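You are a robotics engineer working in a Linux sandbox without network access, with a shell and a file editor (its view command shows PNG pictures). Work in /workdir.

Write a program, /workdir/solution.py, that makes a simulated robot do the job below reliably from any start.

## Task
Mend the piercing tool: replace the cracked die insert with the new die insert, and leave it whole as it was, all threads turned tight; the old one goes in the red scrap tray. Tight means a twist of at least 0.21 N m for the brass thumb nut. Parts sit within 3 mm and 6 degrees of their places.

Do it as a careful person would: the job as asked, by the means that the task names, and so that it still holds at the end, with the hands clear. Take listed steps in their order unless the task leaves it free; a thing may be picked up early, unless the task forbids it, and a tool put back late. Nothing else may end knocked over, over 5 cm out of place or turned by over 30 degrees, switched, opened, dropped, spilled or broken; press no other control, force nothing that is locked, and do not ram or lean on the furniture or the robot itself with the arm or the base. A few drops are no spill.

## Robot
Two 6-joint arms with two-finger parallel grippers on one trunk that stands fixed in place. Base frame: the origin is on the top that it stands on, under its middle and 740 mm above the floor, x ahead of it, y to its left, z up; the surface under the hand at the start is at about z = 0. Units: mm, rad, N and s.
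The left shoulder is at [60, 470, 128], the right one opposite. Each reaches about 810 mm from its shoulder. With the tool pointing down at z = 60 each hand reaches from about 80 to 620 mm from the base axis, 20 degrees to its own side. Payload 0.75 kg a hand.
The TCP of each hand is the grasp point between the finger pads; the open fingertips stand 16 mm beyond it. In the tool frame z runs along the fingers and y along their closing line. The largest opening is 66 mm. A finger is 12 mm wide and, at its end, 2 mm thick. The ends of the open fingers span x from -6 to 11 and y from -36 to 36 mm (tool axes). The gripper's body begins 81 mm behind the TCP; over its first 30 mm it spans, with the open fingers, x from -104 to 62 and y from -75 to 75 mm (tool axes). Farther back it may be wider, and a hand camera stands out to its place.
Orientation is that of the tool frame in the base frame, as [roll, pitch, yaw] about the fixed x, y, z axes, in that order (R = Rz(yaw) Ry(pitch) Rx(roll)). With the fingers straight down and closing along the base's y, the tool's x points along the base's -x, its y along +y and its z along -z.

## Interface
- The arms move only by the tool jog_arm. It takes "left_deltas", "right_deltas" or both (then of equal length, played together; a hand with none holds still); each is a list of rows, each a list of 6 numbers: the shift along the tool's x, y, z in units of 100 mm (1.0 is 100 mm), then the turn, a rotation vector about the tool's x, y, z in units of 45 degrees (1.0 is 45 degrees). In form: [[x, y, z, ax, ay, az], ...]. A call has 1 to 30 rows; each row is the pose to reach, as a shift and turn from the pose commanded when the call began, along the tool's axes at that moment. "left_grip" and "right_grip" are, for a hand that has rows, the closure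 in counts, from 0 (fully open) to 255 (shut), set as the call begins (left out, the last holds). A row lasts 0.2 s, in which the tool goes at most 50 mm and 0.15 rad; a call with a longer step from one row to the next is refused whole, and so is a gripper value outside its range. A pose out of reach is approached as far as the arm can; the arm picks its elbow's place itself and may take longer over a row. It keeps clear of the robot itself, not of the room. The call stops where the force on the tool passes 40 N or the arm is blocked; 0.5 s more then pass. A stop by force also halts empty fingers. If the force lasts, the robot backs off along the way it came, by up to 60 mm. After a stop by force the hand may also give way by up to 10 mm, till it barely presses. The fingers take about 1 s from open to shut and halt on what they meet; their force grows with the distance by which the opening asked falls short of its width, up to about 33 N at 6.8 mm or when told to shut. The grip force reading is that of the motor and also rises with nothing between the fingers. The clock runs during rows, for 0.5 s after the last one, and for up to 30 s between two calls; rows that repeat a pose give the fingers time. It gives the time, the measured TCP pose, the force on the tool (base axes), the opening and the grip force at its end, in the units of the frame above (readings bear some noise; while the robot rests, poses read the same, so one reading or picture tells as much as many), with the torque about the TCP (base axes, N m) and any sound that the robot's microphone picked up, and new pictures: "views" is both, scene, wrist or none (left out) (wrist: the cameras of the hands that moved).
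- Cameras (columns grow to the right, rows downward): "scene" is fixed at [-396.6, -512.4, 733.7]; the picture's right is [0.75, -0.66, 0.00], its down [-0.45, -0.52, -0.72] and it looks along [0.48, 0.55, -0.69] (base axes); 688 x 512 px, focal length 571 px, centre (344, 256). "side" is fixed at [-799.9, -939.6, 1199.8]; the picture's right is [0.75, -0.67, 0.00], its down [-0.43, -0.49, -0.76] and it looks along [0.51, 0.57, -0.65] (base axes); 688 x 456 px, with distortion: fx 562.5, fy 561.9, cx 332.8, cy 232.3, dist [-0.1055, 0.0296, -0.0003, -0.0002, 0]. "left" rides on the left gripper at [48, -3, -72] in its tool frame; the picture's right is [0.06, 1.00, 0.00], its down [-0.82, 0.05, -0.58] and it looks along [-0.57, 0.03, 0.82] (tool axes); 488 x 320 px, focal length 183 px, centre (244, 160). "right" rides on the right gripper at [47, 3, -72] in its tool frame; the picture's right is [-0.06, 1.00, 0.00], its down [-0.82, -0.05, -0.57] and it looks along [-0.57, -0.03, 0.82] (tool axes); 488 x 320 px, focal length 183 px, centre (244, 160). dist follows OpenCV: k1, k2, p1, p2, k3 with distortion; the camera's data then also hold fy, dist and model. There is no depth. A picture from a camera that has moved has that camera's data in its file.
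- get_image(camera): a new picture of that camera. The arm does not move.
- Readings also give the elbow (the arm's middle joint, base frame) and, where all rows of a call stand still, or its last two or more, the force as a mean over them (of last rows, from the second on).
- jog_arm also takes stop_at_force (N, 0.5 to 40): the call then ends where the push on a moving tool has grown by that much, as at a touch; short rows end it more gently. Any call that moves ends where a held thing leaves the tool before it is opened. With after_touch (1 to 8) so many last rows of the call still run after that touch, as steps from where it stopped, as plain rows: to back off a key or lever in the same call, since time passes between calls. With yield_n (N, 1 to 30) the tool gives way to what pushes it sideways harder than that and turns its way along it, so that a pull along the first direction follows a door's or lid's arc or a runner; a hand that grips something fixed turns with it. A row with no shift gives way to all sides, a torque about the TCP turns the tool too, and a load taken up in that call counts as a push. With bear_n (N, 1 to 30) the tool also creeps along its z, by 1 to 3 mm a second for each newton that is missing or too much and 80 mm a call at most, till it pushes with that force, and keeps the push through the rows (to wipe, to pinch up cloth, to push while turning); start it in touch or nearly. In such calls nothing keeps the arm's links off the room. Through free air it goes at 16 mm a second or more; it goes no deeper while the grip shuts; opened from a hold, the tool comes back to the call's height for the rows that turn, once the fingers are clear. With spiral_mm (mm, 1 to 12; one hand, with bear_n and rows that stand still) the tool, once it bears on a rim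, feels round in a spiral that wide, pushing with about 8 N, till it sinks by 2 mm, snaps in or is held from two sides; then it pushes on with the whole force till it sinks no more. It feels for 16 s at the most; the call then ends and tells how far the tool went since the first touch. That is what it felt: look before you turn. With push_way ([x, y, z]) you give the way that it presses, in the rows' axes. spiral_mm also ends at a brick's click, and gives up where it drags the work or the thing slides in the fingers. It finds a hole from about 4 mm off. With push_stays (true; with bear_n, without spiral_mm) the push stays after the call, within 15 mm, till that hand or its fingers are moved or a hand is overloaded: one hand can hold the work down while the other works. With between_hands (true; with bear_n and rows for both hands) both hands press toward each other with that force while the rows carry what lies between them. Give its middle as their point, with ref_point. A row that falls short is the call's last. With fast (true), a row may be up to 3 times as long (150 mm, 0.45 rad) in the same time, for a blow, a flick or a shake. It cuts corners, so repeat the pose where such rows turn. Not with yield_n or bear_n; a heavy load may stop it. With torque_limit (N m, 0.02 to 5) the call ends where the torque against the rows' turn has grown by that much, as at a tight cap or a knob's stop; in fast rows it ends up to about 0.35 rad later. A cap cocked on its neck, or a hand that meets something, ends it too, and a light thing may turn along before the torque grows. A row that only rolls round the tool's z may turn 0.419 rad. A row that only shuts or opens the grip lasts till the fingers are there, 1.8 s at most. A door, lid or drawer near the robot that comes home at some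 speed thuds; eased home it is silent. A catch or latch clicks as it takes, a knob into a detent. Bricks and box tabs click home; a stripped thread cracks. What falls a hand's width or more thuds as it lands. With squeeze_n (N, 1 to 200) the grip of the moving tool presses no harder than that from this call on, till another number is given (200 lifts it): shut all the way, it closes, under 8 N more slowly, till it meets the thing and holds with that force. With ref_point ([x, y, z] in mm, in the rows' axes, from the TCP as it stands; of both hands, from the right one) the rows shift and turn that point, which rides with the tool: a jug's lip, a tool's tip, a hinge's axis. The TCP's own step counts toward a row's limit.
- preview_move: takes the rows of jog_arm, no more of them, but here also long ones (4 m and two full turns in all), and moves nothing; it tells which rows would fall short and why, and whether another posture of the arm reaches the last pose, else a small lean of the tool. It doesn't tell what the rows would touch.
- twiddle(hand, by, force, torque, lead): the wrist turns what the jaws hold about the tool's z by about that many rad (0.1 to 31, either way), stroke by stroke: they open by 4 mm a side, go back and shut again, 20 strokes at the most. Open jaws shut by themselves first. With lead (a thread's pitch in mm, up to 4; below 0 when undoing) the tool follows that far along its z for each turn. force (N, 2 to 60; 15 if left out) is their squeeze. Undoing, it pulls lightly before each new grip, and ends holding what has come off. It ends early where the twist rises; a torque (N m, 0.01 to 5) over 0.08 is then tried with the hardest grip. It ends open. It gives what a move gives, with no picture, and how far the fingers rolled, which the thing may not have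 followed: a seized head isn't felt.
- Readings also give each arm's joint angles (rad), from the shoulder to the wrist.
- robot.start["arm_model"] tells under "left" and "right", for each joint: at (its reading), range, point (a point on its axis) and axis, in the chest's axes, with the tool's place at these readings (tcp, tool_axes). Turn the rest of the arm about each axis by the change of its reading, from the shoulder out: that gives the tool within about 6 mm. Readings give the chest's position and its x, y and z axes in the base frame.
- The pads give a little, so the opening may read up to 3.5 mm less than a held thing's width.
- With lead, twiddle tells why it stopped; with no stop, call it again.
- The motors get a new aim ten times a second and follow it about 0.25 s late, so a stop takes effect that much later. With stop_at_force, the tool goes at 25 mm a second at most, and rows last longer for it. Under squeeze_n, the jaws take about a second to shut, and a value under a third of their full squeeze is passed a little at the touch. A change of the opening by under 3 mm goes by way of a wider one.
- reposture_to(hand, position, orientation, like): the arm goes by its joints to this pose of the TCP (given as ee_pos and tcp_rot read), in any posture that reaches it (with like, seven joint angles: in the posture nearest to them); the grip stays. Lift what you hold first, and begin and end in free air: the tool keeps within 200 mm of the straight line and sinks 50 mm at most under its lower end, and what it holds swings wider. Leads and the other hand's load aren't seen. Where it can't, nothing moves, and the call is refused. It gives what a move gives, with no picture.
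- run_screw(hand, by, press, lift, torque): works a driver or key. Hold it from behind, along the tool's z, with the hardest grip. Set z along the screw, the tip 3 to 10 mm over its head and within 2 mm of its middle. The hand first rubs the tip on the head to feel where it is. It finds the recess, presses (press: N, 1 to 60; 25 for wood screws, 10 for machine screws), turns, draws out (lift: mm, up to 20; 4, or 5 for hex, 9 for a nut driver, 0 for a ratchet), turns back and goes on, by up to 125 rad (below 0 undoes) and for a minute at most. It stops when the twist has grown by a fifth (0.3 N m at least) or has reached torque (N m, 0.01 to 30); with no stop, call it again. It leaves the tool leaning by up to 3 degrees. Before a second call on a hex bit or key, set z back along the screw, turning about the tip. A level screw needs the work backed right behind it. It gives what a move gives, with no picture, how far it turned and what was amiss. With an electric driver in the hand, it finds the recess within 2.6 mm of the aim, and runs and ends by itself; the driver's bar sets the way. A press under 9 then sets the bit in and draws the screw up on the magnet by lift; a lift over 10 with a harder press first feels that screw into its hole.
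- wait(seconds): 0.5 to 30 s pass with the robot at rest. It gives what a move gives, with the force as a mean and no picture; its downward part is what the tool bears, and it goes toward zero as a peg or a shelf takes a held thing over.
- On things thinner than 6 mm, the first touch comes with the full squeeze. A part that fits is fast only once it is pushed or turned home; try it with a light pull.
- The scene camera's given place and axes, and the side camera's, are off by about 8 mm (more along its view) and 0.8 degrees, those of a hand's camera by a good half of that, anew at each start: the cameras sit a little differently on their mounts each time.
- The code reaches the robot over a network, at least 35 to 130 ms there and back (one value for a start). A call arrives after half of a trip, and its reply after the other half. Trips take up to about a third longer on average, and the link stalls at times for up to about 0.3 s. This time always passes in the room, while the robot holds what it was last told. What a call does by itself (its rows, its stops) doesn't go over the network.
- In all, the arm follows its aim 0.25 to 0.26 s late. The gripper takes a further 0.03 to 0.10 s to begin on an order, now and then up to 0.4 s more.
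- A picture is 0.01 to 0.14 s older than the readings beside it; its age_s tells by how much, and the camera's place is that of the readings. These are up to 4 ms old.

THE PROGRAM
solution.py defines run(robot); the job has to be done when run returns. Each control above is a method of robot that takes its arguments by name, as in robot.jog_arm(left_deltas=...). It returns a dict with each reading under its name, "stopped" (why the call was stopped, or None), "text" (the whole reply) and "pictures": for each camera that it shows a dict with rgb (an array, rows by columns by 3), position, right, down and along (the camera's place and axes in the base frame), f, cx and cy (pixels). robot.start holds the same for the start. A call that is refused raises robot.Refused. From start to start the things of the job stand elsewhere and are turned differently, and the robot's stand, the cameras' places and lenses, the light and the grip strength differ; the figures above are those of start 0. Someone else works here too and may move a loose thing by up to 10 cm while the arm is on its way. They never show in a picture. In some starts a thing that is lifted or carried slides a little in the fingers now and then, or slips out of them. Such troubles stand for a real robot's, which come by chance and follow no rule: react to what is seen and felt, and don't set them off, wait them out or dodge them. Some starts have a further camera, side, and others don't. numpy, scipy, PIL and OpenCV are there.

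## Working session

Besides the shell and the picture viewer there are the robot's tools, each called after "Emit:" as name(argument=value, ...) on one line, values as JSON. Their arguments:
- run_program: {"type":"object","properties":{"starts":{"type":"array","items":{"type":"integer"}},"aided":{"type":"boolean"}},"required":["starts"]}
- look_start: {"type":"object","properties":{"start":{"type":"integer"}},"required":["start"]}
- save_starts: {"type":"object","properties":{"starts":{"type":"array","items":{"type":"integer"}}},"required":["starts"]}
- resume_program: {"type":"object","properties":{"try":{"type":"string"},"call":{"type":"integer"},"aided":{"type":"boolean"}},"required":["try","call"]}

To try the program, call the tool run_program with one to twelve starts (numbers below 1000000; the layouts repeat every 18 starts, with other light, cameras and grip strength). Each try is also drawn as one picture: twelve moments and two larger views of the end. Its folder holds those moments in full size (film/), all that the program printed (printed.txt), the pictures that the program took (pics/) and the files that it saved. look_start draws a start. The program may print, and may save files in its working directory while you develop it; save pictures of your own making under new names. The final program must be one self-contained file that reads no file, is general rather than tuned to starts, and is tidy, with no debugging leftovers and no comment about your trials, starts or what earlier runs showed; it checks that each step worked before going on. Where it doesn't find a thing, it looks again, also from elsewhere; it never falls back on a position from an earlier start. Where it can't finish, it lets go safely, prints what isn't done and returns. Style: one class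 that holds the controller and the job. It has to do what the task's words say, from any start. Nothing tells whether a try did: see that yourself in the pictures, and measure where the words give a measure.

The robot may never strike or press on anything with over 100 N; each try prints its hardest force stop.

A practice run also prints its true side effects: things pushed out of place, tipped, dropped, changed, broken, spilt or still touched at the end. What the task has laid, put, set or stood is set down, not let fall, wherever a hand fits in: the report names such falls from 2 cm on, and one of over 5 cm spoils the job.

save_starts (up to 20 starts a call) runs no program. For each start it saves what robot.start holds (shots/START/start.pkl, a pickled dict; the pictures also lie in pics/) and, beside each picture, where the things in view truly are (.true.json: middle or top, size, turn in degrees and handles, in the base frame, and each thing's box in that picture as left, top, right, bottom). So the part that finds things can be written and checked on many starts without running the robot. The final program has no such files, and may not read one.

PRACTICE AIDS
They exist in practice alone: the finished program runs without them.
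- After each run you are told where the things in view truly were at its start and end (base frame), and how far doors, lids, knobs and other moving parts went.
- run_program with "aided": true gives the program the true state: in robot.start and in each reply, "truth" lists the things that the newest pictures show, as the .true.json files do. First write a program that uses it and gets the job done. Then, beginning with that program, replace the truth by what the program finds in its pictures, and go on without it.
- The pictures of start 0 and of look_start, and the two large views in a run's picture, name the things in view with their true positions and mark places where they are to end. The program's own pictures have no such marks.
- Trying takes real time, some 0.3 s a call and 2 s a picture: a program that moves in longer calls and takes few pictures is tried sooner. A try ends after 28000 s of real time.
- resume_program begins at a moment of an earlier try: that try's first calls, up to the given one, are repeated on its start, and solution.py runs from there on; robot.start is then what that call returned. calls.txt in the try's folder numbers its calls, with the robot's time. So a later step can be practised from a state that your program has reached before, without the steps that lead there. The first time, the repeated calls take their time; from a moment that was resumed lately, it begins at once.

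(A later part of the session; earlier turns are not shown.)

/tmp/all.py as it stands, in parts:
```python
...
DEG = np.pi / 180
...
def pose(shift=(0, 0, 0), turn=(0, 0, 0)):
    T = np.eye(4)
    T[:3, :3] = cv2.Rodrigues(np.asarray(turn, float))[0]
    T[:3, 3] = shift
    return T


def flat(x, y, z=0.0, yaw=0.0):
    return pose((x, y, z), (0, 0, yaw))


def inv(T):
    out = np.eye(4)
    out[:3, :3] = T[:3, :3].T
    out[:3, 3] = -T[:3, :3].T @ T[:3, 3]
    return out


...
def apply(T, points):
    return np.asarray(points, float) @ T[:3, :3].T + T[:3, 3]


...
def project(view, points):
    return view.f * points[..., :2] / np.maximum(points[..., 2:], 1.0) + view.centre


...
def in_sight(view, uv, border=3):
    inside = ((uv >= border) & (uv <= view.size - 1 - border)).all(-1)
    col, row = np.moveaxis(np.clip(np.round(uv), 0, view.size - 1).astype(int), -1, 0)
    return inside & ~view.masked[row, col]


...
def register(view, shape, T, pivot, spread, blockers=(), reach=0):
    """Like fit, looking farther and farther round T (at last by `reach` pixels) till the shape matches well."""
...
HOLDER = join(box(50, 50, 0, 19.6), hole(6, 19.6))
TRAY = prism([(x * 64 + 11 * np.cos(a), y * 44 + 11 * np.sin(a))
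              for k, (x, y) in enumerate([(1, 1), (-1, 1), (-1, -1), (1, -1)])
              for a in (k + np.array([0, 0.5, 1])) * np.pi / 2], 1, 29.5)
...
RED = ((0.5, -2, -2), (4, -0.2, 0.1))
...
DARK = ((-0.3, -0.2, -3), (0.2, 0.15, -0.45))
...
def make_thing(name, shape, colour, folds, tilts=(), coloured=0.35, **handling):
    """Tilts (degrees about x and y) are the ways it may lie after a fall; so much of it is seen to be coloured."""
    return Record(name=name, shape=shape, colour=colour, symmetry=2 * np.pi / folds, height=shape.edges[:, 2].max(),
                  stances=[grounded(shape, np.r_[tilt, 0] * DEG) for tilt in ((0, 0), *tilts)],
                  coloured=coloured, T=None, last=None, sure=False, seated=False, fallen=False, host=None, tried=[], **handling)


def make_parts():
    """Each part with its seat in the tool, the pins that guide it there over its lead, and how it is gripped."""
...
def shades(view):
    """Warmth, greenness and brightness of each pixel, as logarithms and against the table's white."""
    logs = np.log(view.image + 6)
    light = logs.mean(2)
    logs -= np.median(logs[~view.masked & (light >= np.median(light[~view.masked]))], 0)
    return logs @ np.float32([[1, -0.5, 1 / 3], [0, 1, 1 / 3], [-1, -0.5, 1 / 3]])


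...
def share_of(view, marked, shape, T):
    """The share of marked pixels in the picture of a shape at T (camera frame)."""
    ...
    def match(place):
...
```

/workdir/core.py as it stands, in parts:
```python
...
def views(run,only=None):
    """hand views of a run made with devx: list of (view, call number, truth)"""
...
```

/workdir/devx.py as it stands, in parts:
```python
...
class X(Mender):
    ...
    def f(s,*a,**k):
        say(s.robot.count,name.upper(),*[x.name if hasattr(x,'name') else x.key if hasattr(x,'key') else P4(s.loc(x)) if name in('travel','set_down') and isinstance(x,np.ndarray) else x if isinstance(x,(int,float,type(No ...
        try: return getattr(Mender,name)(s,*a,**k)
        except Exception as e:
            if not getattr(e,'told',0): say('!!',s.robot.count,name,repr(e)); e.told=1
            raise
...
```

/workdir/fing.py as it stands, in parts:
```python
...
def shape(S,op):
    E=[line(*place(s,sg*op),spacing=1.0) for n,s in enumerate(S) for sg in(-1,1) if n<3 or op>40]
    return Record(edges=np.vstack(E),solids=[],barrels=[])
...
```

```bash
cd /workdir && cat src/g_control.py; cat dry.py; cat t54.py; cat core.py
```

```text
# ---------------------------------------------------------------- controller and job

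FINGERS_DOWN = pose(turn=(np.pi, 0, 0))
PAD = np.array([4.0, 0.0, 9.0])
WIDE_OPEN = 66.0
# A part picked up at a righting lean can be set down a quarter turn nearer to upright.
RIGHTING_LEANS = (40, -50, 130, -140)
LEANS = RIGHTING_LEANS + tuple(side + lean for side in (0, 90, -90, 180) for lean in (0, -15, 15, -30, 30))
DEAD_BAND = np.array([1.8, 1.2, 1.1, 2.2, 2.6, 2.6]) / 1000
LEAST_TURN = np.array([0.5, 1.8, 0.8, 1.0, 0.8, 2.0]) / 1000
JOINT_GIVE = np.array([0, 4.0, 2.0, 0, 0, 0]) / 1e6
ARM_WEIGHT = 10.5
ARM_FRICTION = 9.2
POSE_SPREAD = np.r_[[0.025, 0.012, 0.012, 0.05, 0.025, 0.08], [0.4] * 3, [0.004] * 3, [7.0, 7.0, 2.0]]
DRIFT_SPREAD = np.r_[[0.5] * 3, [0.003] * 3]
ERROR_SPREAD = np.r_[POSE_SPREAD, DRIFT_SPREAD]
CAMERA_SPREAD = [6, 6, 10, 0.012, 0.012, 0.012]
ELBOW_ROOM = 20.0
PLAY = 14.0
NUT_OPENING = 42.0
TIGHT = 0.4


def hand_at(x, y, z, yaw):
    """Fingers down, the tool's x (the camera's side) toward the yaw."""
    return flat(x, y, z, yaw) @ FINGERS_DOWN


def width_in(part, in_hand):
    """A part's width along the fingers' closing line."""
    return np.ptp(apply(in_hand, part.shape.edges[:, :3])[:, 1])


def grasp_on(part, T, turn, lean):
    """The hand's pose on a part that lies at T, turned and leant by so many degrees, the fingertips off the ground."""
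    hand = T @ hand_at(0, 0, part.grip, turn * DEG) @ pose(PAD, (0, lean * DEG, 0)) @ pose(-PAD)
    spare = apply(hand, FINGER_EDGES[0])[:, 2].min() - bounds(part.shape, T)[0, 2]
    return inv(T) @ raised(hand, max(1.5 - spare, 0))


class Mender:
    """Does the job. InterruptedError means that a step has to be tried again, RuntimeError that it can't be done."""

    def __init__(self, robot):
        self.robot = robot
        self.arms = [self.make_arm(name) for name in ("left", "right")]
        self.note(robot.start)
        self.cameras = [Record(name=name, given=make_view(picture).T, T=make_view(picture).T, match=0.0)
                        for name, picture in robot.start["pictures"].items() if name not in ("left", "right")]
        self.tool = make_thing("piercing tool", BASE, BLUE, 2)
        self.holder = make_thing("punch holder", HOLDER, DARK, 4)
        self.tray = make_thing("scrap tray", TRAY, RED, 2)
        self.leaflet = make_thing("leaflet", LEAFLET, PAPER, 1, merit=0.0, wanted=True)
        self.punch, self.nuts, self.plate, self.old, self.new = make_parts()
        self.parts = [self.punch, *self.nuts, self.plate, self.old, self.new]
        self.things = [self.tool, self.holder, self.tray, self.leaflet, *self.parts]
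        for part in self.parts[:-1]:
            part.host = self.tool
            self.set_seated(part, True)

    def make_arm(self, name):
        chain = make_chain(self.robot.start, name)
        mount = inv(self.reading(self.robot.start, name)) @ make_view(self.robot.start["pictures"][name]).T
        return Record(name=name, chain=chain, shoulder=chain.points[1], read=chain.tcp, slack=np.zeros(6),
                      errors=0 * ERROR_SPREAD, doubt=np.diag(ERROR_SPREAD ** 2), nominal=mount, mount=mount,
                      mounts=[], load=None, located=False, resting=False)

    # ------------------------------------------------------------ where the hands and the things are

    @staticmethod
    def reading(reply, name):
        turn = Rotation.from_euler("xyz", reply[name + "_tcp_rot"])
        return pose(reply[name + "_ee_pos"], turn.as_rotvec())

    def note(self, reply):
        for arm in self.arms:
            read = self.reading(reply, arm.name)
            travel = norm(difference(read, arm.read) * (1, 1, 1, 60, 60, 60))
            keep = np.r_[np.ones(len(POSE_SPREAD)), np.full(6, np.exp(-travel / 80))]
            arm.errors = arm.errors * keep
            arm.doubt = arm.doubt * np.outer(keep, keep) + np.diag((1 - keep ** 2) * ERROR_SPREAD ** 2)
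            angles = np.array(reply[arm.name + "_joint angles"])[JOINTS]
            exact = solve_joints(arm.chain, read, angles)
            arm.read, arm.q = read, angles if exact is None else exact
            arm.opening = reply[arm.name + "_opening"]
            arm.twist = -read[:3, 2] @ reply[arm.name + "_moment"]
        return reply

    def error_map(self, arm, q):
        """How joint offsets, the camera's mount, the stand and drift put the hand off its reading."""
        T, J, _ = forward(arm.chain, q)
        return np.c_[J, np.kron(np.eye(2), T[:3, :3]), np.eye(6)[:, :3], np.eye(6)]

    def tcp(self, arm):
        """Where the hand truly is."""
        return nudged(arm.read, self.error_map(arm, arm.q) @ arm.errors)

    def place_of(self, thing):
        for arm in self.arms:
            if arm.load is thing:
                return self.tcp(arm) @ thing.in_hand
        return self.tool.T @ thing.seat if thing.seated else thing.T

    def set_seated(self, part, seated):
        part.seated = seated
        self.tool.shape = join(BASE, *[placed(one.shape, one.seat) for one in self.parts if one.seated])
        self.tool.height = self.tool.shape.edges[:, 2].max()

    def others(self, *left_out):
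        """The things with a known place of their own."""
        return [thing for thing in self.things
                if thing.T is not None and not thing.seated and all(thing is not one for one in left_out)]

    # ------------------------------------------------------------ moving

    def wrist_turn(self, arm, T):
        home = arm.shoulder - T[:3, 3]
        return wrap(yaw_of(T) - np.arctan2(home[1], home[0]))

    def path(self, arm, corners, step):
        """Poses along straight lines, turning the way that keeps the wrist within its range."""
        poses = corners[:1]
        for start, goal in zip(corners, corners[1:]):
            turn = wrap(yaw_of(goal) - yaw_of(start))
            turn += 2 * np.pi * round((self.wrist_turn(arm, goal) - self.wrist_turn(arm, start) - turn) / (2 * np.pi))
            lean = six(inv(start) @ flat(0, 0, 0, -turn) @ goal)[3:]
            change = np.r_[goal[:3, 3] - start[:3, 3], 0, 0, turn]
            n = int(np.ceil(1.25 * max(norm(change[:3]) / step, np.hypot(turn, norm(lean)) / 0.11, 0.1)))
            shares = np.arange(1, n + 1) / n
            poses += [nudged(start @ pose(turn=lean * share), change * share)
                      for share in shares * (1 + 3 * shares - 2 * shares ** 2) / 2]
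        return poses

    def give(self, arm, q):
        """The angles by which the joints sag under the arm and its load, and within which friction holds them."""
        lever, load = -forward(arm.chain, q)[1][2] * JOINT_GIVE, arm.load.weight if arm.load else 0
        return Record(sag=lever * (ARM_WEIGHT + load), band=DEAD_BAND + np.abs(lever) * (ARM_FRICTION + 0.3 * load))

    def commanded(self, arm):
        return forward(arm.chain, arm.q + arm.slack - self.give(arm, arm.q).sag)[0]

    def take_load(self, arm, part):
        before = self.give(arm, arm.q).sag
        if arm.load:
            arm.load.T = self.place_of(arm.load)
        arm.load = part
        arm.slack = arm.slack + self.give(arm, arm.q).sag - before

    def joints_for(self, arm, goal, q):
        """The joint readings at which the true hand is at the goal, or as near as the arm's length lets it."""
        aim = nudged(goal, -self.error_map(arm, q) @ arm.errors)
        wrist = apply(aim @ inv(arm.chain.tcp), arm.chain.points[4]) - arm.shoulder
        length = norm(np.diff(arm.chain.points[[1, 2, 4]], axis=0)).sum()
        angles = solve_joints(arm.chain, shifted(aim, unit(wrist) * min(length - 2 - norm(wrist), 0)), q)
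        if angles is None:
            raise InterruptedError("the %s arm can't take a pose" % arm.name)
        return angles

    def follow(self, arm, path, opening=None, touching=False):
        """Lead the true hand along the poses, feeding each joint's friction forward and easing off at the end."""
        q, led, turned_at, way = arm.q, arm.q, arm.q, np.zeros(6)
        give = self.give(arm, q)
        slack, aims = np.clip(arm.slack, -give.band, give.band), [q + arm.slack - give.sag]
        for goal in path:
            q = self.joints_for(arm, goal, q)
            give = self.give(arm, q)
            turns = (np.abs(q - led) > LEAST_TURN) & (np.sign(q - led) != way)
            turned_at, way = np.where(turns, led, turned_at), np.where(turns, np.sign(q - led), way)
            slack = np.where(way != 0, way * give.band, slack)
            led = np.where((q - led) * way > 0, q, led)
            aims.extend(np.linspace(aims[-1], led + slack - give.sag, 2 + turns[1])[1:])
        eased = slack * ((1, 0, 0, 1, 0, 1) if touching else 1)
        aims = aims[1:] + [aims[-1]] * 3 + [aims[-1] - eased]
        while aims:
            back, count = inv(self.commanded(arm)), len(aims) if len(aims) <= 30 else 22
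            reply = self.jog(arm, [six(back @ forward(arm.chain, aim)[0]) for aim in aims[:count]], opening)
            aims = aims[count:]
            if reply["stopped"] or aims and "out of reach" in reply["text"]:
                raise InterruptedError("the %s arm was stopped: %s" % (arm.name, reply["stopped"] or "out of reach"))
        if not touching:
            trust = np.interp((arm.q - turned_at) * way, (0, 0.003, 0.02, 0.1), (0, 0.4, 0.5, 0.7))
            ahead = np.clip(arm.slack + eased, -1.2 * give.band - 0.002, 1.2 * give.band + 0.002)
            arm.slack = trust * slack + (1 - trust) * ahead - eased

    def jog(self, arm, rows, opening=None, **options):
        """Play rows (mm, rad), keep track of how far the command lies ahead of the joints, and watch the load."""
        commanded = self.commanded(arm) @ pose(rows[-1][:3], rows[-1][3:])
        options[arm.name + "_deltas"] = (np.array(rows) / ROW_UNITS).tolist()
        if opening is not None:
            options[arm.name + "_grip"] = int(round(255 * (1 - min(opening / WIDE_OPEN, 1))))
        reply = self.note(self.robot.jog_arm(**options))
        aim = solve_joints(arm.chain, commanded, arm.q)
        reset = reply["stopped"] or aim is None or "out of reach" in reply["text"]
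        arm.slack = np.zeros(6) if reset else aim - arm.q + self.give(arm, arm.q).sag
        arm.resting = False
        part = arm.load
        if part and arm.opening < 12:
            self.take_load(arm, None)
            part.sure, part.fallen = False, True
            raise InterruptedError("the %s slipped out of the fingers" % part.name)
        return reply

    def move(self, arm, *goals, step=8.0, **options):
        self.follow(arm, self.path(arm, [self.tcp(arm), *goals], step)[1:], **options)

    def settle(self, arm, goal):
        """Close in on a goal, unless the hand stands on something."""
        for within in (0.9, 0.9, 1.3, 1.8):
            if norm(difference(goal, self.tcp(arm)) * (1, 1, 0.6, 25, 25, 25)) > within:
                self.move(arm, goal, step=4)
            if (self.tcp(arm) - goal)[2, 3] > 4:
                return

    def relax(self, arm):
        """Stop pressing: bring the command back to where the hand is."""
        self.jog(arm, [six(inv(self.commanded(arm)) @ forward(arm.chain, arm.q)[0])] * 2)

    def grip(self, arm, opening):
        self.jog(arm, np.zeros((3, 6)), opening)

    def roll(self, arm, angle, sink=0.0, step=0.41, **options):
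        count = int(np.ceil(abs(angle) / step)) or 1
        return self.jog(arm, np.outer(np.arange(1, count + 1) / count, (0, 0, sink, 0, 0, angle)), **options)

    def push(self, arm, goal, way, within, wiggles=(1.4,)):
        """Go up (way 1) or down (-1) to a goal that may lie beyond a touch; where the hand sticks, wiggle it lightly.

        Returns by how much it falls short."""
        self.move(arm, goal, step=2, touching=True)
        for radius in wiggles:
            short = way * (goal - self.tcp(arm))[2, 3]
            if short > within:
                eased = raised(goal, way * min(3.2 - short, 0) * (way < 0))
                self.follow(arm, [shifted(eased, radius * side) for side in ROUND] + [goal], touching=True)
        return way * (goal - self.tcp(arm))[2, 3]

from shotlib import *
import sys,time
from multiprocessing import Pool
cv2.setNumThreads(1)
class Fake:
    class Refused(Exception): pass
    def __init__(s,n):
        s.start=start(n); s.r=dict(s.start); s.ch={h:make_chain(s.start,h) for h in('left','right')}; s.cmd={h:readpose(s.start,h) for h in s.ch}; s.q={h:s.ch[h].at.copy() for h in s.ch}; s.calls=0; s.rows=0; s.elb={h:0 for h in s.ch}
    def jog_arm(s,**k):
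        h='left' if 'left_deltas' in k else 'right'; s.calls+=1; prev=s.cmd[h]; assert len(k[h+'_deltas'])<=30
        for row in np.array(k[h+'_deltas'])*ROW_UNITS:
            c=s.cmd[h]@pose(row[:3],row[3:]); d=six(inv(prev)@c); prev=c; s.rows+=1
            assert norm(d[:3])<50 and (norm(d[3:])<.15 or norm(d[3:5])<1e-6 and abs(d[5])<.419),d
            qc=solve_joints(s.ch[h],c,s.q[h]); assert qc is not None
            assert (qc>s.ch[h].limits[:,0]).all() and (qc<s.ch[h].limits[:,1]).all(),qc
            a=s.m.arms[h=='right']; g=s.m.give(a,qc); qc=qc+g.sag; s.q[h]=np.clip(s.q[h],qc-g.band,qc+g.band); s.elb[h]=max(s.elb[h],abs(forward(s.ch[h],s.q[h])[2][2,1]))
        s.cmd[h]=c; T=forward(s.ch[h],s.q[h])[0]; r=s.r; r['text']=''
        r[h+'_ee_pos']=T[:3,3]; r[h+'_tcp_rot']=Rotation.from_matrix(T[:3,:3]).as_euler('xyz'); r[h+'_joint angles']=np.insert(s.q[h],2,0); r[h+'_moment']=[0,0,.5]
        if h+'_grip' in k: r[h+'_opening']=max(66*(1-k[h+'_grip']/255),s.m.w-1)
        r['stopped']='snug' if k.get('torque_limit',9)<1 and s.m.h<.5 else None
        return r
class D(Mender):
    w=0; looks=0
    def look(s,arm): s.looks+=1; arm.located=True; return Record(located=True,match=1)
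    def measure(s,v,t,*a,**k): return True
    def inspect(s,arm,*a,**k): return s.look(arm)
    def gauge_nut(s,arm,nut): s.looks+=1; s.w=28; s.h=nut.rise; nut.T=s.tool.T@raised(nut.seat,s.h)
    def pick(s,part,o): s.w=o.width; s.o+=' '+o.arm.name[0].upper()+':'+part.name[:3]+('' if o.direct else '/%d/%d'%o.key[1:]); super().pick(part,o)
    def set_down(s,arm,T): s.o+='(%.0f,%.0f)'%tuple((inv(s.tool.T)@T)[:2,3]); s.move(arm,T@inv(arm.load.in_hand))
    def push(s,arm,goal,*w):
        if (goal@arm.load.in_hand)[2,3]>s.floor: return super().push(arm,goal,*w)
        s.move(arm,raised(goal,3)); return 0
    floor=-9
    def mate(s,arm,host,seat): s.floor=(host.T@seat)[2,3]-1; super().mate(arm,host,seat); s.floor=-9
    def move(s,arm,*g,**k):
        P=s.path(arm,[s.tcp(arm),*g],10)
        if k.get('step',8)>=12: b=s.room(arm,P,s.present_balls(arm)); s.gap=min(s.gap,b.gap.min())
        b=s.room(arm,P,s.present_balls(arm),[t for t in s.things if t is not s.leaflet]); s.lgap=min(s.lgap,b.gap.min())
        super().move(arm,*g,**k)
    def survey(s):
        t=s.t; s.gap=s.lgap=99; s.o=''
        for k in t: getattr(s,k).T=t[k]; getattr(s,k).sure=True
        for a in s.arms: s.rest(a)
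        for k in (s.tool,s.tray,s.holder,s.new): assert s.visit(k,s.arms),k.name
        for p in s.parts: p.sure=True
def job(n):
    r=Fake(n); m=r.m=D(r); r.cmd={a.name:m.commanded(a) for a in m.arms}; m.t=truth(n); t0=time.time()
    if 'leaflet' not in m.t: m.t['leaflet']=flat(-190,5,0,95*DEG) if n%18==1 else flat(-202,42,0,101*DEG)
    m.work(); return '%2d calls %d rows %d looks %d gap %.0f %.0f elb %.0f %.0f %.0fs'%(n,r.calls,r.rows,m.looks,m.gap,m.lgap,*r.elb.values(),time.time()-t0)+m.o
if __name__=='__main__':
    N=[int(a) for a in sys.argv[1:]] or range(18)
    for o in (Pool(2).imap if len(N)>1 else map)(job,N): print(o)
from core import *
from multiprocessing import Pool
cv2.setNumThreads(1)
V=pickle.load(open('/tmp/nuts.pkl','rb'))
def model(r,top,lo=5.7,R=14.6):
    return join(cylinder(9,0,lo),cylinder(R,lo,top),hole(4.2,16),hole(4.2,0),*([cylinder(r,top-2,16)] if r else []))
def test(a):
    sh=model(*a); rng=np.random.default_rng(0); R={'table':[],'hand':[],'stud':[]}
    for v0 in V:
        v=Record(**vars(v0)); v.image=v.image.astype('f4'); P=v.P; ray=P[:3,3]-v.T[:3,3]
        if v.kind=='table':
            T=upright(shifted(P,ray*(0-P[2,3])/ray[2]))
            f=register(v,sh,inv(v.T)@T,inv(v.T)@pose(T[:3,3]),(10,10,1.5,.004,.004,.002),(),30)
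        elif v.kind=='stud':
            T=inv(v.T)@raised(P,rng.normal(0,.7)); f=fit(v,sh,T,T,(.2,.2,3,.002,.002,.002))
        else:
            T=inv(v.T)@v.tcp@pose((rng.normal(0,1),0,rng.normal(0,1.5)))@inv(v.tcp)@P
            f=register(v,sh,T,inv(v.mount)@pose(PAD),(4,.7,4,.004,.12,.01))
        W=v.T@f.T; R[v.kind].append((W[2,3]-v.z,f.score,np.arccos(min(W[2,2],1))/DEG-v.e*(v.kind=='hand')))
    o=str(a)
    for k,r in R.items(): r=np.array(r); o+='\n  %s z %s score %s'%(k,np.percentile(r[:,0],[0,2,10,50,90,98,100]),np.percentile(r[:,1],[0,2,50]))+(' tilt %s'%np.percentile(r[:,2],[50,90,98,100]) if k=='hand' else '')
    return o
if __name__=='__main__':
    import sys
    for o in Pool(2).imap(test,eval(sys.argv[1])): print(o,flush=True)
import glob
_src=''.join(open(_f).read() for _f in sorted(glob.glob('/workdir/src/*.py'))); open('/tmp/all.py','w').write(_src); exec(compile(_src,'/tmp/all.py','exec'))
from logs import *
from mont import mont
def canvas(view,k=2,gam=0.7):
    im=(255*(np.clip(view.image,0,255)/255)**gam).astype('u1')[:,:,::-1]
    return cv2.resize(im,None,fx=k,fy=k,interpolation=cv2.INTER_CUBIC)
def dots(im,uv,k=2,col=(0,255,0)):
    for u,v in np.round((np.asarray(uv)+0.5)*k-0.5).astype(int):
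        if 0<=u<im.shape[1] and 0<=v<im.shape[0]: im[v,u]=col
def readpose(r,h):
    T=pose(r[h+'_ee_pos']); T[:3,:3]=Rotation.from_euler('xyz',r[h+'_tcp_rot']).as_matrix(); return T
def nominal(h):
    s=1 if h=='right' else -1
    cam=pose([47.4,2.8*s,-71.7]); r=np.array([-.06*s,.998,0]); a=np.array([-.574,-.0345*s,.818])
    cam[:3,:3]=Rotation.from_matrix(np.c_[r,np.cross(a,r),a]).as_matrix(); return cam
def calib(views,h):
    M=[]
    for v in views:
        f=fit(v,finger_shape(66),inv(nominal(h)),np.eye(4),[3,3,6,.005,.005,.005],reaches=(24,16,10,6,4,2,1.5)); M.append(six(inv(nominal(h))@inv(f.T)))
    m=np.median(M,0); return nominal(h)@pose(m[:3],m[3:]),np.array(M)
def fitdims(build,P,items,keys,its=3,fitf=False):
    """items: Records with view,T,blockers; refines dims P (dict) and the poses"""
    for it in range(its):
        H=np.zeros((len(keys)+1,)*2); g=np.zeros(len(keys)+1); sh=build(P); res=[]
        alts=[build({**P,k:P[k]+1e-4}) for k in keys]
        for o in items:
            f=fit(o.view,sh,o.T,o.T,[30,30,30,.3,.3,.3],o.blockers,reaches=(3,2,1.5)); o.T=f.T; o.score=f.score
            seen=outline(o.view,sh,o.T,o.blockers); dist,idx=cKDTree(sh.edges[:,:3]).query(seen.points); ok=dist<1e-6
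            reach=3 if it<its-2 else 1.5
            off,st=find_edges(o.view,seen,reach); w=ok*seen.weight*np.clip((st-2.5)/12,0,1)/(1+(off/(0.35*reach))**2)
            d=lambda pts,T=o.T:((project(o.view,apply(T,pts))-seen.uv)*seen.normal).sum(1)/1e-4*ok
            A=np.array([d(a.edges[idx,:3]) if len(a.edges)==len(sh.edges) else 0*off for a in alts]+[((seen.uv-o.view.centre)*seen.normal).sum(1)/o.view.f*fitf]).T
            B=np.array([d(seen.points,o.T@pose(e[:3],e[3:])) for e in 1e-4*np.eye(6)]).T
            Q=np.linalg.solve(B.T@(w[:,None]*B)+1e-6*np.eye(6),B.T@(w[:,None]*np.c_[A,off])); R=np.c_[A,off]-B@Q
            H+=R[:,:-1].T@(w[:,None]*R[:,:-1]); g+=R[:,:-1].T@(w*R[:,-1]); res.append(np.median(abs(off[w>.3])))
        H+=np.eye(len(H))*.05; step=np.linalg.solve(H,g)
        for k,s in zip(keys,step): P[k]+=s
        for o in items: o.view.f+=step[-1]
    sd=.4*np.sqrt(np.diag(np.linalg.inv(H)))
    print(' '.join(f'{k}={P[k]:.2f}({s:.2f})' for k,s in zip(keys,sd)),'f',round(items[0].view.f,2),'res',np.median(res).round(3),'scores',np.percentile([o.score for o in items],[0,10,50,100]))
    return P
def views(run,only=None):
    """hand views of a run made with devx: list of (view, call number, truth)"""
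    L={e[0]:e for e in load(run)}; out=[]
    with open(rundir(run)+'/views.pkl','rb') as f:
        while True:
            try: d=pickle.load(f)
            except EOFError: break
            if only is not None and d['n'] not in only: continue
            v=make_view(pic(run,L[d['n']],d['hand'])); mask_fingers(v,d['mount'],d['opening']); v.__dict__.update(d); v.truth=L[v.n][3].get('truth'); out.append(v)
    return out
def crop(v,P,half,k=6,shape=None,T=None):
    u=project(v,np.asarray(P,float)); im=canvas(v,k)
    if shape is not None: dots(im,outline(v,shape,T).uv,k); dots(im,outline(v,shape,T).uv+1/k,k)
    im=np.pad(im,((half*k,)*2,(half*k,)*2,(0,0))); x,y=np.clip(np.round(u),0,v.size-1).astype(int)*k
    return im[y:y+2*half*k,x:x+2*half*k]
def moved(sh,x,z): return placed(sh,flat(x,0,z))
```

```bash
cd /workdir && cat logs.py full.py noside.py mk.sh ed.py; ls runs; grep -n "visit\|measure\|locate" runs/029*/*238*/dev.txt 2>/dev/null | head -30; ls runs/029* | head
```

```text
import pickle,cv2,glob,os,re,numpy as np
np.set_printoptions(precision=2,suppress=True,linewidth=220)
def rundir(run):
    run=str(run)
    if os.path.isdir(run): return run
    a,_,b=run.partition(':')
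    return glob.glob(f'/workdir/runs/{int(a):03d}_'+(f'start{b}' if b else '*'))[0]
def load(run):
    run=rundir(run); L=[]
    with open(run+'/log.pkl','rb') as f:
        while True:
            try: L.append(pickle.load(f))
            except (EOFError,pickle.UnpicklingError): break
    for cam in ('left','right','scene','side'):
        files=sorted(glob.glob(f'{run}/pics/*_{cam}.png'),key=lambda f:[int(x) for x in re.findall(r'\d+',os.path.basename(f))])
        E=[e for e in L if cam in e[3]['pictures']]
        if len(E)!=len(files): print('picture count differs',cam,len(E),len(files)); files=files[len(files)-len(E):] if len(files)>len(E) else [None]*(len(E)-len(files))+files
        for e,f in zip(E,files): e[3]['pictures'][cam]['file']=f
    return L
def pic(run,entry,cam):
    p=dict(entry[3]['pictures'][cam]); p['rgb']=cv2.imread(p['file'])[:,:,::-1].copy(); return p
def run(robot):
    X(Rec(robot)).work()
def run(robot):
    r=Rec(robot); r.start=dict(r.start); r.start['pictures']={k:v for k,v in r.start['pictures'].items() if k!='side'}
    X(r).work()
cd /workdir; cat src/*.py rec.py devx.py $1 > solution.py; python3 -m py_compile solution.py
def sub(f,*pairs):
    f=__import__('glob').glob('/workdir/src/'+f+'_*.py')[0] if len(f)==1 else '/workdir/'+f
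    s=open(f).read()
    for a,b in zip(pairs[::2],pairs[1::2]):
        assert s.count(a)==1,(s.count(a),a); s=s.replace(a,b)
    open(f,'w').write(s)
def defn(f,name,new):
    """replace a whole function or method"""
    import re,glob
    f=glob.glob('/workdir/src/'+f+'_*.py')[0]; s=open(f).read()
    m=re.search(r'^( *)def '+name+r'\(.*\n(?:(?:\1 .*)?\n)*',s,re.M); assert m,name
    tail=m[0][len(m[0].rstrip('\n')):]
    open(f,'w').write(s[:m.start()]+(new.strip('\n')+tail if new else '')+s[m.end():])
002_start13
004_start2
005_start10
005_start17
005_start4
006_start17
007_start17
007_start2
008_start17
008_start2
009_start17
010_start17
011_start17
012_start17
013_start17
014_start17
015_start17
016_start0
016_start16
016_start17
017_start0
018_start0
019_start36
019_start37
019_start40
019_start45
019_start49
019_start52
020_start38
020_start39
020_start41
020_start42
020_start43
020_start44
020_start46
020_start51
020_start70
021_start47
021_start48
021_start50
021_start55
021_start56
021_start59
021_start63
021_start71
022_start47
022_start53
022_start54
022_start57
022_start58
022_start60
023_start47
024_start47
025_start61
025_start62
025_start64
025_start65
025_start66
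025_start67
025_start68
025_start69
025_start72
025_start73
025_start75
025_start76
026_start100
026_start103
026_start105
026_start106
026_start90
026_start91
026_start92
026_start94
026_start96
026_start97
026_start98
026_start99
029_start206
029_start21
029_start214
029_start215
029_start217
029_start220
029_start221
029_start227
029_start231
029_start232
029_start238
029_start90
runs/029_start206:
calls.txt
dev.txt
film
film.png
log.pkl
pics
printed.txt
solution.py
traces.pkl
```

```bash
cd /workdir && cat devx.py rec.py; head -40 runs/029_start238/dev.txt | cut -c1-220
```

```text
import time as _time, traceback as _tb
np.set_printoptions(precision=1, suppress=True, linewidth=220)
K6=np.array([1,1,1,57.3,57.3,57.3])
_log=open('dev.txt','w')
def say(*a): print(*a,file=_log,flush=True)
def P4(T): return '(%.1f %.1f %.1f | %.1f)'%(*T[:3,3],yaw_of(T)/DEG)
TN={'punch':'piercing punch','first thumb nut':'brass thumb nut','second thumb nut':'brass thumb nut','scrap tray':'red scrap tray'}
LAST=[]
def _keep(f):
    def g(*a,**k): r=f(*a,**k); LAST.append(r); del LAST[:-40]; return r
    return g
_fit0=fit; register=_keep(register)
class X(Mender):
    vf=open('views.pkl','wb')
    def loc(s,T): return inv(s.tool.T)@T if s.tool.T is not None else T
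    def note(s,r):
        super().note(r)
        ex=[l for l in r['text'].split('\n') if not l.startswith(('left_','right_','chest','t:','truth','left joints','right joints','stops so'))]
        if ex: say('   #',s.robot.count,ex)
        return r
    def follow(s,arm,path,*a,**k):
        super().follow(arm,path,*a,**k); say('    ',s.robot.count,'touch' if k.get('touching') else 'move',arm.name[0],len(path),P4(s.loc(path[-1])),'miss',difference(s.loc(s.tcp(arm)),s.loc(path[-1]))*K6,'Fz %.0f'%s.robot.last[arm.name+'_contact_force'][2],'o',arm.opening)
    def roll(s,arm,angle,*a,**k):
        r=super().roll(arm,angle,*a,**k); say('    ',s.robot.count,'roll %.2f'%angle,P4(s.loc(s.tcp(arm))),'twist %.2f'%arm.twist,'o',arm.opening); return r
    def look(s,arm):
        LAST.clear(); h0=s.tcp(arm); t0=s.tool.T; v=super().look(arm); f=LAST and LAST[0]; s.view=v
        if f: v.miss=difference(t0@inv(arm.mount@f.T),h0)
        say('    ',s.robot.count,'look',arm.name[0],'%.2f %d'%(f.score,f.support) if f else '',v.miss*K6 if v.located else None)
        _pk.dump(dict(n=s.robot.count,hand=arm.name,T=v.T,located=v.located,mount=arm.mount,opening=arm.opening,tool=s.tool.T,tcp=s.tcp(arm),
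            things={t.name:(s.place_of(t) if (t.T is not None or t.seated and s.tool.T is not None) else None,t.seated) for t in s.things},load=arm.load and arm.load.name),s.vf); s.vf.flush(); return v
    def true(s,t):
        c=[x for x in s.robot.last.get('truth',[]) if x['name']==TN.get(t.name,t.name)]
        if not c: return ''
        x=min(c,key=lambda x:norm(np.array(x['centre'])-s.place_of(t)[:3,3])); return 'TRUE %s yaw %s tilt %s'%(x['centre'],x['yaw'],x['tilt'])
    def measure(s,view,t,*a,**k):
        r=super().measure(view,t,*a,**k); f=LAST[-1]; say('       measure',t.name,r,'%.2f %d'%(f.score,f.support),f.change*K6,P4(t.T),s.true(t)); return r
    def inspect(s,arm,*a,**k):
        v=super().inspect(arm,*a,**k); f=LAST[-1] if LAST[-1].score>LAST[-2].score+.04 else LAST[-2]; say('       held %.2f %d'%(f.score,f.support),f.change*K6,'at',arm.load.in_hand[:3,3],s.true(arm.load)); return v
    def gauge_nut(s,arm,nut):
        e=nut.rise; super().gauge_nut(arm,nut); h=nut.rise; say('       nut %.2f -> %.2f'%(e,h),s.true(nut)); return h
    def spot_leaflet(s,*a):
        super().spot_leaflet(*a); say('   leaflet %.2f'%s.leaflet.merit,s.leaflet.T is not None and P4(s.leaflet.T),['%.2f'%c.match for c in s.cameras])
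    def sightings(s,view,t,*a,**k):
        r=list(super().sightings(view,t,*a,**k)); say('   sightings',t.name,['%.2f '%o.merit+P4(o.T) for o in r]); return r
    tf=open('traces.pkl','wb')
    def traces(s,view,t,near):
        t0=_time.process_time(); r=sorted(super().traces(view,t,near),key=lambda f:-f.merit)
        say('   traces',s.robot.count,t.name,'f%.0f %.0fs'%(view.f,_time.process_time()-t0),['%.2f %d '%(o.merit,o.support)+'%s t%.0f'%(apply(o.T,(0,0,t.height/2)).round(),np.arccos(o.T[2,2])/DEG) for o in r[:4]])
        _pk.dump(dict(n=s.robot.count,view=dict(image=view.image.astype('f2'),f=view.f,centre=view.centre,T=view.T,size=view.size,masked=view.masked,field=view.field),near=near,part=t.name,close=t.T is not None,
            others=[(o.name,o.T,o.sure) for o in s.others(t)],seated=[p.name for p in s.parts if p.seated]),s.tf); s.tf.flush(); return r
    def rating(s,v,p,T):
        r=super().rating(v,p,T); s.offers.append((r,T)); return r
    def recognise(s,view,t):
        s.offers=[0]; r=super().recognise(view,t); say('       offers',['%.2f z%.0f t%.0f'%(m,apply(T,(0,0,t.height/2))[2],np.arccos(np.clip(T[2,2],-1,1))/DEG) for m,T in sorted(s.offers[1:],key=lambda o:-o[0])[:6]]); say('       recognise',t.name,r,apply(t.T,(0,0,t.height/2)),'yaw %.0f tilt %.0f'%(yaw_of(t.T)/DEG,np.arccos(np.clip(t.T[2,2],-1,1))/DEG),s.true(t)); return r
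def _trace(name):
    def f(s,*a,**k):
        say(s.robot.count,name.upper(),*[x.name if hasattr(x,'name') else x.key if hasattr(x,'key') else P4(s.loc(x)) if name in('travel','set_down') and isinstance(x,np.ndarray) else x if isinstance(x,(int,float,type(None))) else '' for x in a],'cpu %.0f'%_time.process_time())
        try: return getattr(Mender,name)(s,*a,**k)
        except Exception as e:
            if not getattr(e,'told',0): say('!!',s.robot.count,name,repr(e)); e.told=1
            raise
    setattr(X,name,f)
for _n in 'survey locate visit rest travel bring pick put mate set_down let_go screw tighten recover park shove'.split(): _trace(_n)
import pickle as _pk, atexit as _ae
class Rec:
    """development wrapper: logs every call and reply (pictures without pixels)"""
    def __init__(s,robot):
        s._r=robot; s.start=robot.start; s.Refused=robot.Refused; s._f=open('log.pkl','wb'); s.count=0; s._put('start',{},robot.start)
    def _put(s,name,kw,r):
        r=dict(r); r['pictures']={c:{k:v for k,v in p.items() if k!='rgb'} for c,p in r.get('pictures',{}).items()}
        _pk.dump((s.count,name,kw,r),s._f); s._f.flush()
    def __getattr__(s,name):
        def call(**kw):
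            s.count+=1
            r=getattr(s._r,name)(**kw); s._put(name,kw,r); s.last=r; return r
        return call
0 SURVEY cpu 1
   leaflet 0.84 (417.4 -124.6 0.0 | -76.4) ['0.09']
   leaflet 0.84 (417.4 -124.6 0.0 | -76.4) ['0.09']
0 REST left cpu 7
0 TRAVEL left (363.2 405.5 190.0 | 168.0) cpu 7
     1 move l 14 (363.2 405.5 190.0 | 168.0) miss [-0.3 -0.  -0.8 -0.   0.1 -0. ] Fz -2 o 65.9
1 REST right cpu 7
1 TRAVEL right (363.2 -405.5 190.0 | -168.0) cpu 7
     2 move r 11 (363.2 -405.5 190.0 | -168.0) miss [-0.7 -0.5 -0.2 -0.1  0.1  0.1] Fz 2 o 65.9
   leaflet 0.88 (418.4 -123.0 0.0 | -77.1) ['0.09']
3 LOCATE piercing tool  cpu 8
   sightings piercing tool ['0.93 (130.4 -3.8 0.0 | 88.0)']
   sightings piercing tool ['0.93 (130.4 -3.8 0.0 | 88.0)']
3 VISIT piercing tool  cpu 15
3 REST right cpu 15
3 TRAVEL left (40.0 1.4 178.0 | 2.0) cpu 15
     4 move l 19 (40.0 1.4 178.0 | 2.0) miss [ 0.  -0.3 -2.4 -0.1 -0.4  0.2] Fz 1 o 65.9
     5 look l 0.92 479 [ 3.4 -7.3  0.1  0.1 -2.6 -5.3]
   leaflet 0.92 (417.8 -122.0 0.0 | -76.9) ['0.33']
5 LOCATE scrap tray  cpu 21
   sightings scrap tray ['0.72 (132.3 258.3 0.0 | 89.1)', '0.51 (111.9 259.7 -0.0 | 85.2)']
   sightings scrap tray ['0.68 (135.0 258.7 0.0 | 84.3)']
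5 VISIT scrap tray  cpu 23
5 REST right cpu 23
5 TRAVEL left (222.1 5.7 114.5 | 137.0) cpu 23
     7 move l 28 (222.1 5.7 114.5 | 137.0) miss [-0.1 -0.5  0.1 -0.3  0.1 -0.2] Fz -2 o 65.9
     8 look l 0.00 0 None
       measure scrap tray True 0.95 215 [ 1.1 -2.1  0.9  0.  -0.  -1. ] (133.4 256.2 -0.1 | 88.1) TRUE [130.0, 260.0, 15.0] yaw -90.0 tilt 0
8 LOCATE punch holder  cpu 27
   sightings punch holder ['0.70 (100.4 -315.4 -0.0 | 14.4)']
   sightings punch holder ['0.74 (100.5 -315.3 -0.0 | 14.3)']
8 VISIT punch holder  cpu 29
8 REST left cpu 29
8 TRAVEL left (417.1 -218.6 190.0 | 80.0) cpu 29
     9 move l 14 (417.1 -218.6 190.0 | 80.0) miss [-0.2 -0.8  0.1  0.2 -0.2  0.1] Fz -1 o 65.9
9 VISIT piercing tool  cpu 29
9 TRAVEL right (-40.0 -1.4 178.0 | -178.0) cpu 29
     10 move r 18 (-40.0 -1.4 178.0 | -178.0) miss [ 0.6 -0.6 -2.5  0.4  0.3 -0.1] Fz -3 o 65.9
     11 look r 0.91 449 [-0.9 -4.   0.2  0.1  0.1 -3.2]
11 TRAVEL right (-231.0 -18.0 104.6 | 47.0) cpu 33
```

```bash
cd /workdir && cat > t55.py <<'EOF'
from core import *
from multiprocessing import Pool
cv2.setNumThreads(1)
TH={'punch holder':make_thing("punch holder", HOLDER, DARK, 4),'scrap tray':make_thing("scrap tray", TRAY, RED, 2),'new die insert':make_parts()[4],'first thumb nut':make_parts()[1][0],'second thumb nut':make_parts()[1][0],'stripper plate':make_parts()[2]}
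def job(d):
    out=[]; want={}; n=None; ctx=''
    for l in open(d+'/dev.txt'):
        m=re.match(r'\d+ (VISIT|PICK|PUT|LET_GO|MATE)',l)
        if m: ctx=m[1]
        m=re.match(r'\s+(\d+) look',l)
        if m: n=int(m[1])
        m=re.match(r'\s+measure (.*?) (True|False) (\S+) (\d+) \[.*?\] \((\S+) (\S+) (\S+) \| (\S+)\)',l)
        if m and m[1] in TH and (ctx=='VISIT' or ctx=='LET_GO' and float(m[7])<5): want[n]=(m[1],m[2],float(m[3]),int(m[4]),flat(*map(float,m.groups()[4:7]),float(m[8])*DEG))
    try: V=views(d,list(want))
    except Exception as e: return []
    for v in V:
        name,ok,sc,sup,T=want[v.n]; t=TH[name]; C=inv(v.T)@T
        out.append((name,ok,d[-12:],v.n,sc,sup,share_of(v,cv2.inRange(shades(v),*t.colour),t.shape,C),in_sight(v,project(v,apply(C,t.shape.edges[:,:3]))).mean()))
    return out
if __name__=='__main__':
    R=sum(Pool(2).map(job,sorted(glob.glob('/workdir/runs/02[01569]_*'))),[])
    for name in TH:
        r=[x for x in R if x[0]==name and x[1]=='True']; a=np.array([x[4:] for x in r])
        print(name,len(r)); print(np.percentile(a,[0,5,20,50],axis=0).T)
        for x in sorted(r,key=lambda x:x[6])[:4]: print('   ',x[2:4],np.array(x[4:]))
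    print([x for x in R if x[1]=='False'])
EOF
OMP_NUM_THREADS=1 python3 t55.py
```

```text
punch holder 53
[[  0.88   0.93   0.97   0.98]
 [ 35.   130.   135.4  141.  ]
 [  0.66   0.98   0.99   1.  ]
 [  0.31   0.89   1.     1.  ]]
    ('029_start238', 14) [ 0.88 35.    0.66  0.31]
    ('/026_start91', 14) [  0.99 145.     0.98   0.96]
    ('/020_start51', 15) [  0.98 137.     0.98   0.95]
    ('/025_start67', 14) [  0.99 147.     0.98   1.  ]
scrap tray 53
[[  0.69   0.76   0.86   0.89]
 [158.   170.   189.8  207.  ]
 [  0.9    0.91   0.93   0.95]
 [  0.64   0.68   0.77   0.82]]
    ('029_start217', 20) [  0.92 176.     0.9    0.64]
    ('/021_start55', 8) [  0.91 183.     0.9    0.72]
    ('/020_start70', 11) [  0.86 204.     0.91   0.79]
    ('029_start214', 7) [  0.73 245.     0.91   0.89]
new die insert 64
[[  0.69   0.73   0.79   0.89]
 [ 45.    73.05 118.6  158.5 ]
 [  0.63   0.84   0.93   0.94]
 [  0.3    0.56   1.     1.  ]]
    ('029_start220', 17) [ 0.95 59.    0.63  0.3 ]
    ('/026_start94', 17) [ 0.93 99.    0.79  0.62]
    ('/020_start70', 16) [  0.98 170.     0.82   1.  ]
    ('029_start238', 37) [ 0.89 45.    0.83  0.75]
first thumb nut 54
[[ 0.75  0.85  0.88  0.92]
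 [60.   72.95 78.   82.  ]
 [ 0.95  0.96  0.98  0.99]
 [ 1.    1.    1.    1.  ]]
    ('026_start103', 154) [ 0.95 86.    0.95  1.  ]
    ('/026_start94', 165) [ 0.92 83.    0.95  1.  ]
    ('/025_start72', 141) [ 0.97 87.    0.96  1.  ]
    ('/021_start48', 283) [  0.99 102.     0.96   1.  ]
second thumb nut 51
[[ 0.75  0.81  0.87  0.91]
 [51.   71.5  75.   80.  ]
 [ 0.95  0.97  0.98  0.99]
 [ 1.    1.    1.    1.  ]]
    ('/029_start90', 260) [ 0.91 79.    0.95  1.  ]
    ('/021_start56', 518) [ 0.89 81.    0.96  1.  ]
    ('029_start214', 273) [ 0.81 75.    0.97  1.  ]
    ('/021_start59', 409) [ 0.9  99.    0.97  1.  ]
stripper plate 49
[[  0.83   0.87   0.91   0.96]
 [163.   187.   201.4  211.  ]
 [  0.72   0.79   0.85   0.96]
 [  0.71   0.77   0.81   0.84]]
    ('/025_start68', 277) [  0.91 208.     0.72   0.86]
    ('029_start227', 300) [  0.96 206.     0.77   0.82]
    ('029_start206', 302) [  0.96 217.     0.79   0.84]
    ('/020_start42', 279) [  0.95 210.     0.79   0.83]
[('new die insert', 'False', '/020_start44', 17, 0.2, 33, np.float64(0.9997490589711417), np.float64(1.0)), ('new die insert', 'False', '/020_start44', 20, 0.18, 38, np.float64(0.9997524752475248), np.float64(1.0)), ('new die insert', 'False', '/021_start47', 16, 0.39, 70, np.float64(0.9240151969606079), np.float64(1.0)), ('new die insert', 'False', '/021_start47', 19, 0.42, 80, np.float64(0.9138232720909887), np.float64(1.0)), ('second thumb nut', 'False', '/021_start50', 392, 0.57, 60, np.float64(0.3258206761391475), np.float64(1.0)), ('second thumb nut', 'False', '/021_start55', 446, 0.19, 15, np.float64(0.0), np.float64(1.0)), ('new die insert', 'False', '029_start206', 16, 0.16, 18, np.float64(0.9993698802772527), np.float64(1.0)), ('new die insert', 'False', '029_start206', 18, 0.06, 7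, np.float64(0.9995735607675906), np.float64(1.0)), ('scrap tray', 'False', '029_start231', 10, 0.56, 102, np.float64(0.6769817719372615), np.float64(0.8375)), ('scrap tray', 'False', '029_start231', 13, 0.56, 169, np.float64(0.6856257264626114), np.float64(0.7056818181818182)), ('new die insert', 'False', '029_start231', 23, 0.24, 44, np.float64(0.9997407983411094), np.float64(1.0)), ('new die insert', 'False', '029_start231', 26, 0.22, 45, np.float64(0.9997352396081546), np.float64(1.0)), ('new die insert', 'False', '029_start231', 29, 0.18, 34, np.float64(0.9997465145754119), np.float64(1.0)), ('new die insert', 'False', '029_start231', 32, 0.17, 32, np.float64(0.999739921976593), np.float64(1.0)), ('new die insert', 'False', '029_start238', 27, 0.43, 62, np.float64(0.5329861111111112), np.float64(1.0)), ('new die insert', 'False', '029_start238', 29, 0.58, 32, np.float64(0.6516544117647058), np.float64(1.0)), ('new die insert', 'False', '029_start238', 34, 0.97, 20, np.float64(0.9604838709677419), np.float64(0.6046511627906976))]
```

```bash
cd /workdir && cat > t56.py <<'EOF'
from t55 import *
def job(d):
    out=[]; want={}; n=None; ctx=''
    for l in open(d+'/dev.txt'):
        m=re.match(r'\d+ (VISIT|PICK|PUT|LET_GO|MATE)',l)
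        if m: ctx=m[1]
        m=re.match(r'\s+(\d+) look',l)
        if m: n=int(m[1])
        m=re.match(r'\s+measure (.*?) (True|False) (\S+) (\d+) \[.*?\] \((\S+) (\S+) (\S+) \| (\S+)\)',l)
        if m and m[1] in ('new die insert','punch holder') and ctx=='VISIT' and m[2]=='True': want[n]=(m[1],flat(*map(float,m.groups()[4:7]),float(m[8])*DEG))
    try: V=views(d,list(want))
    except Exception as e: return []
    for v in V:
        name,T=want[v.n]; t=TH['punch holder' if name[0]=='n' else 'new die insert']; best=None
        for dy in (-7,0,7):
            P=T@flat(0,dy); f=register(v,t.shape,inv(v.T)@P,inv(v.T)@pose(P[:3,3]),(10,10,1.5,.004,.004,.15),(),30)
            if best is None or f.score>best.score: best=f
        out.append((name,d[-12:],v.n,best.score,best.support,share_of(v,cv2.inRange(shades(v),*t.colour),t.shape,best.T)))
    return out
if __name__=='__main__':
    R=sum(Pool(2).map(job,sorted(glob.glob('/workdir/runs/02[01569]_*'))),[])
    for name in ('new die insert','punch holder'):
        r=[x for x in R if x[0]==name]; print(name,'taken for the other',len(r))
        for x in sorted(r,key=lambda x:-x[3])[:8]: print('   ',x[1:3],np.array(x[3:]))
EOF
OMP_NUM_THREADS=1 python3 t56.py
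```

```text
new die insert taken for the other 56
    ('/029_start90', 16) [ 0.85 47.62  0.53]
    ('/026_start90', 17) [ 0.83 49.13  0.57]
    ('/025_start72', 17) [ 0.77 51.19  0.42]
    ('/026_start94', 17) [ 0.72 73.51  0.4 ]
    ('029_start220', 17) [ 0.63 61.8   0.36]
    ('/020_start39', 16) [ 0.63 75.05  0.45]
    ('/026_start91', 16) [  0.61 112.09   0.44]
    ('029_start232', 15) [ 0.57 84.01  0.26]
punch holder taken for the other 53
    ('029_start238', 14) [ 0.92 51.96  0.62]
    ('/025_start69', 14) [  0.54 106.05   0.1 ]
    ('/020_start70', 14) [ 0.52 98.8   0.1 ]
    ('029_start214', 12) [ 0.51 80.92  0.  ]
    ('/025_start73', 15) [ 0.51 89.24  0.07]
    ('029_start231', 21) [ 0.5  94.48  0.  ]
    ('/025_start65', 14) [ 0.5  86.31  0.1 ]
    ('/021_start47', 14) [ 0.5  91.82  0.09]
```

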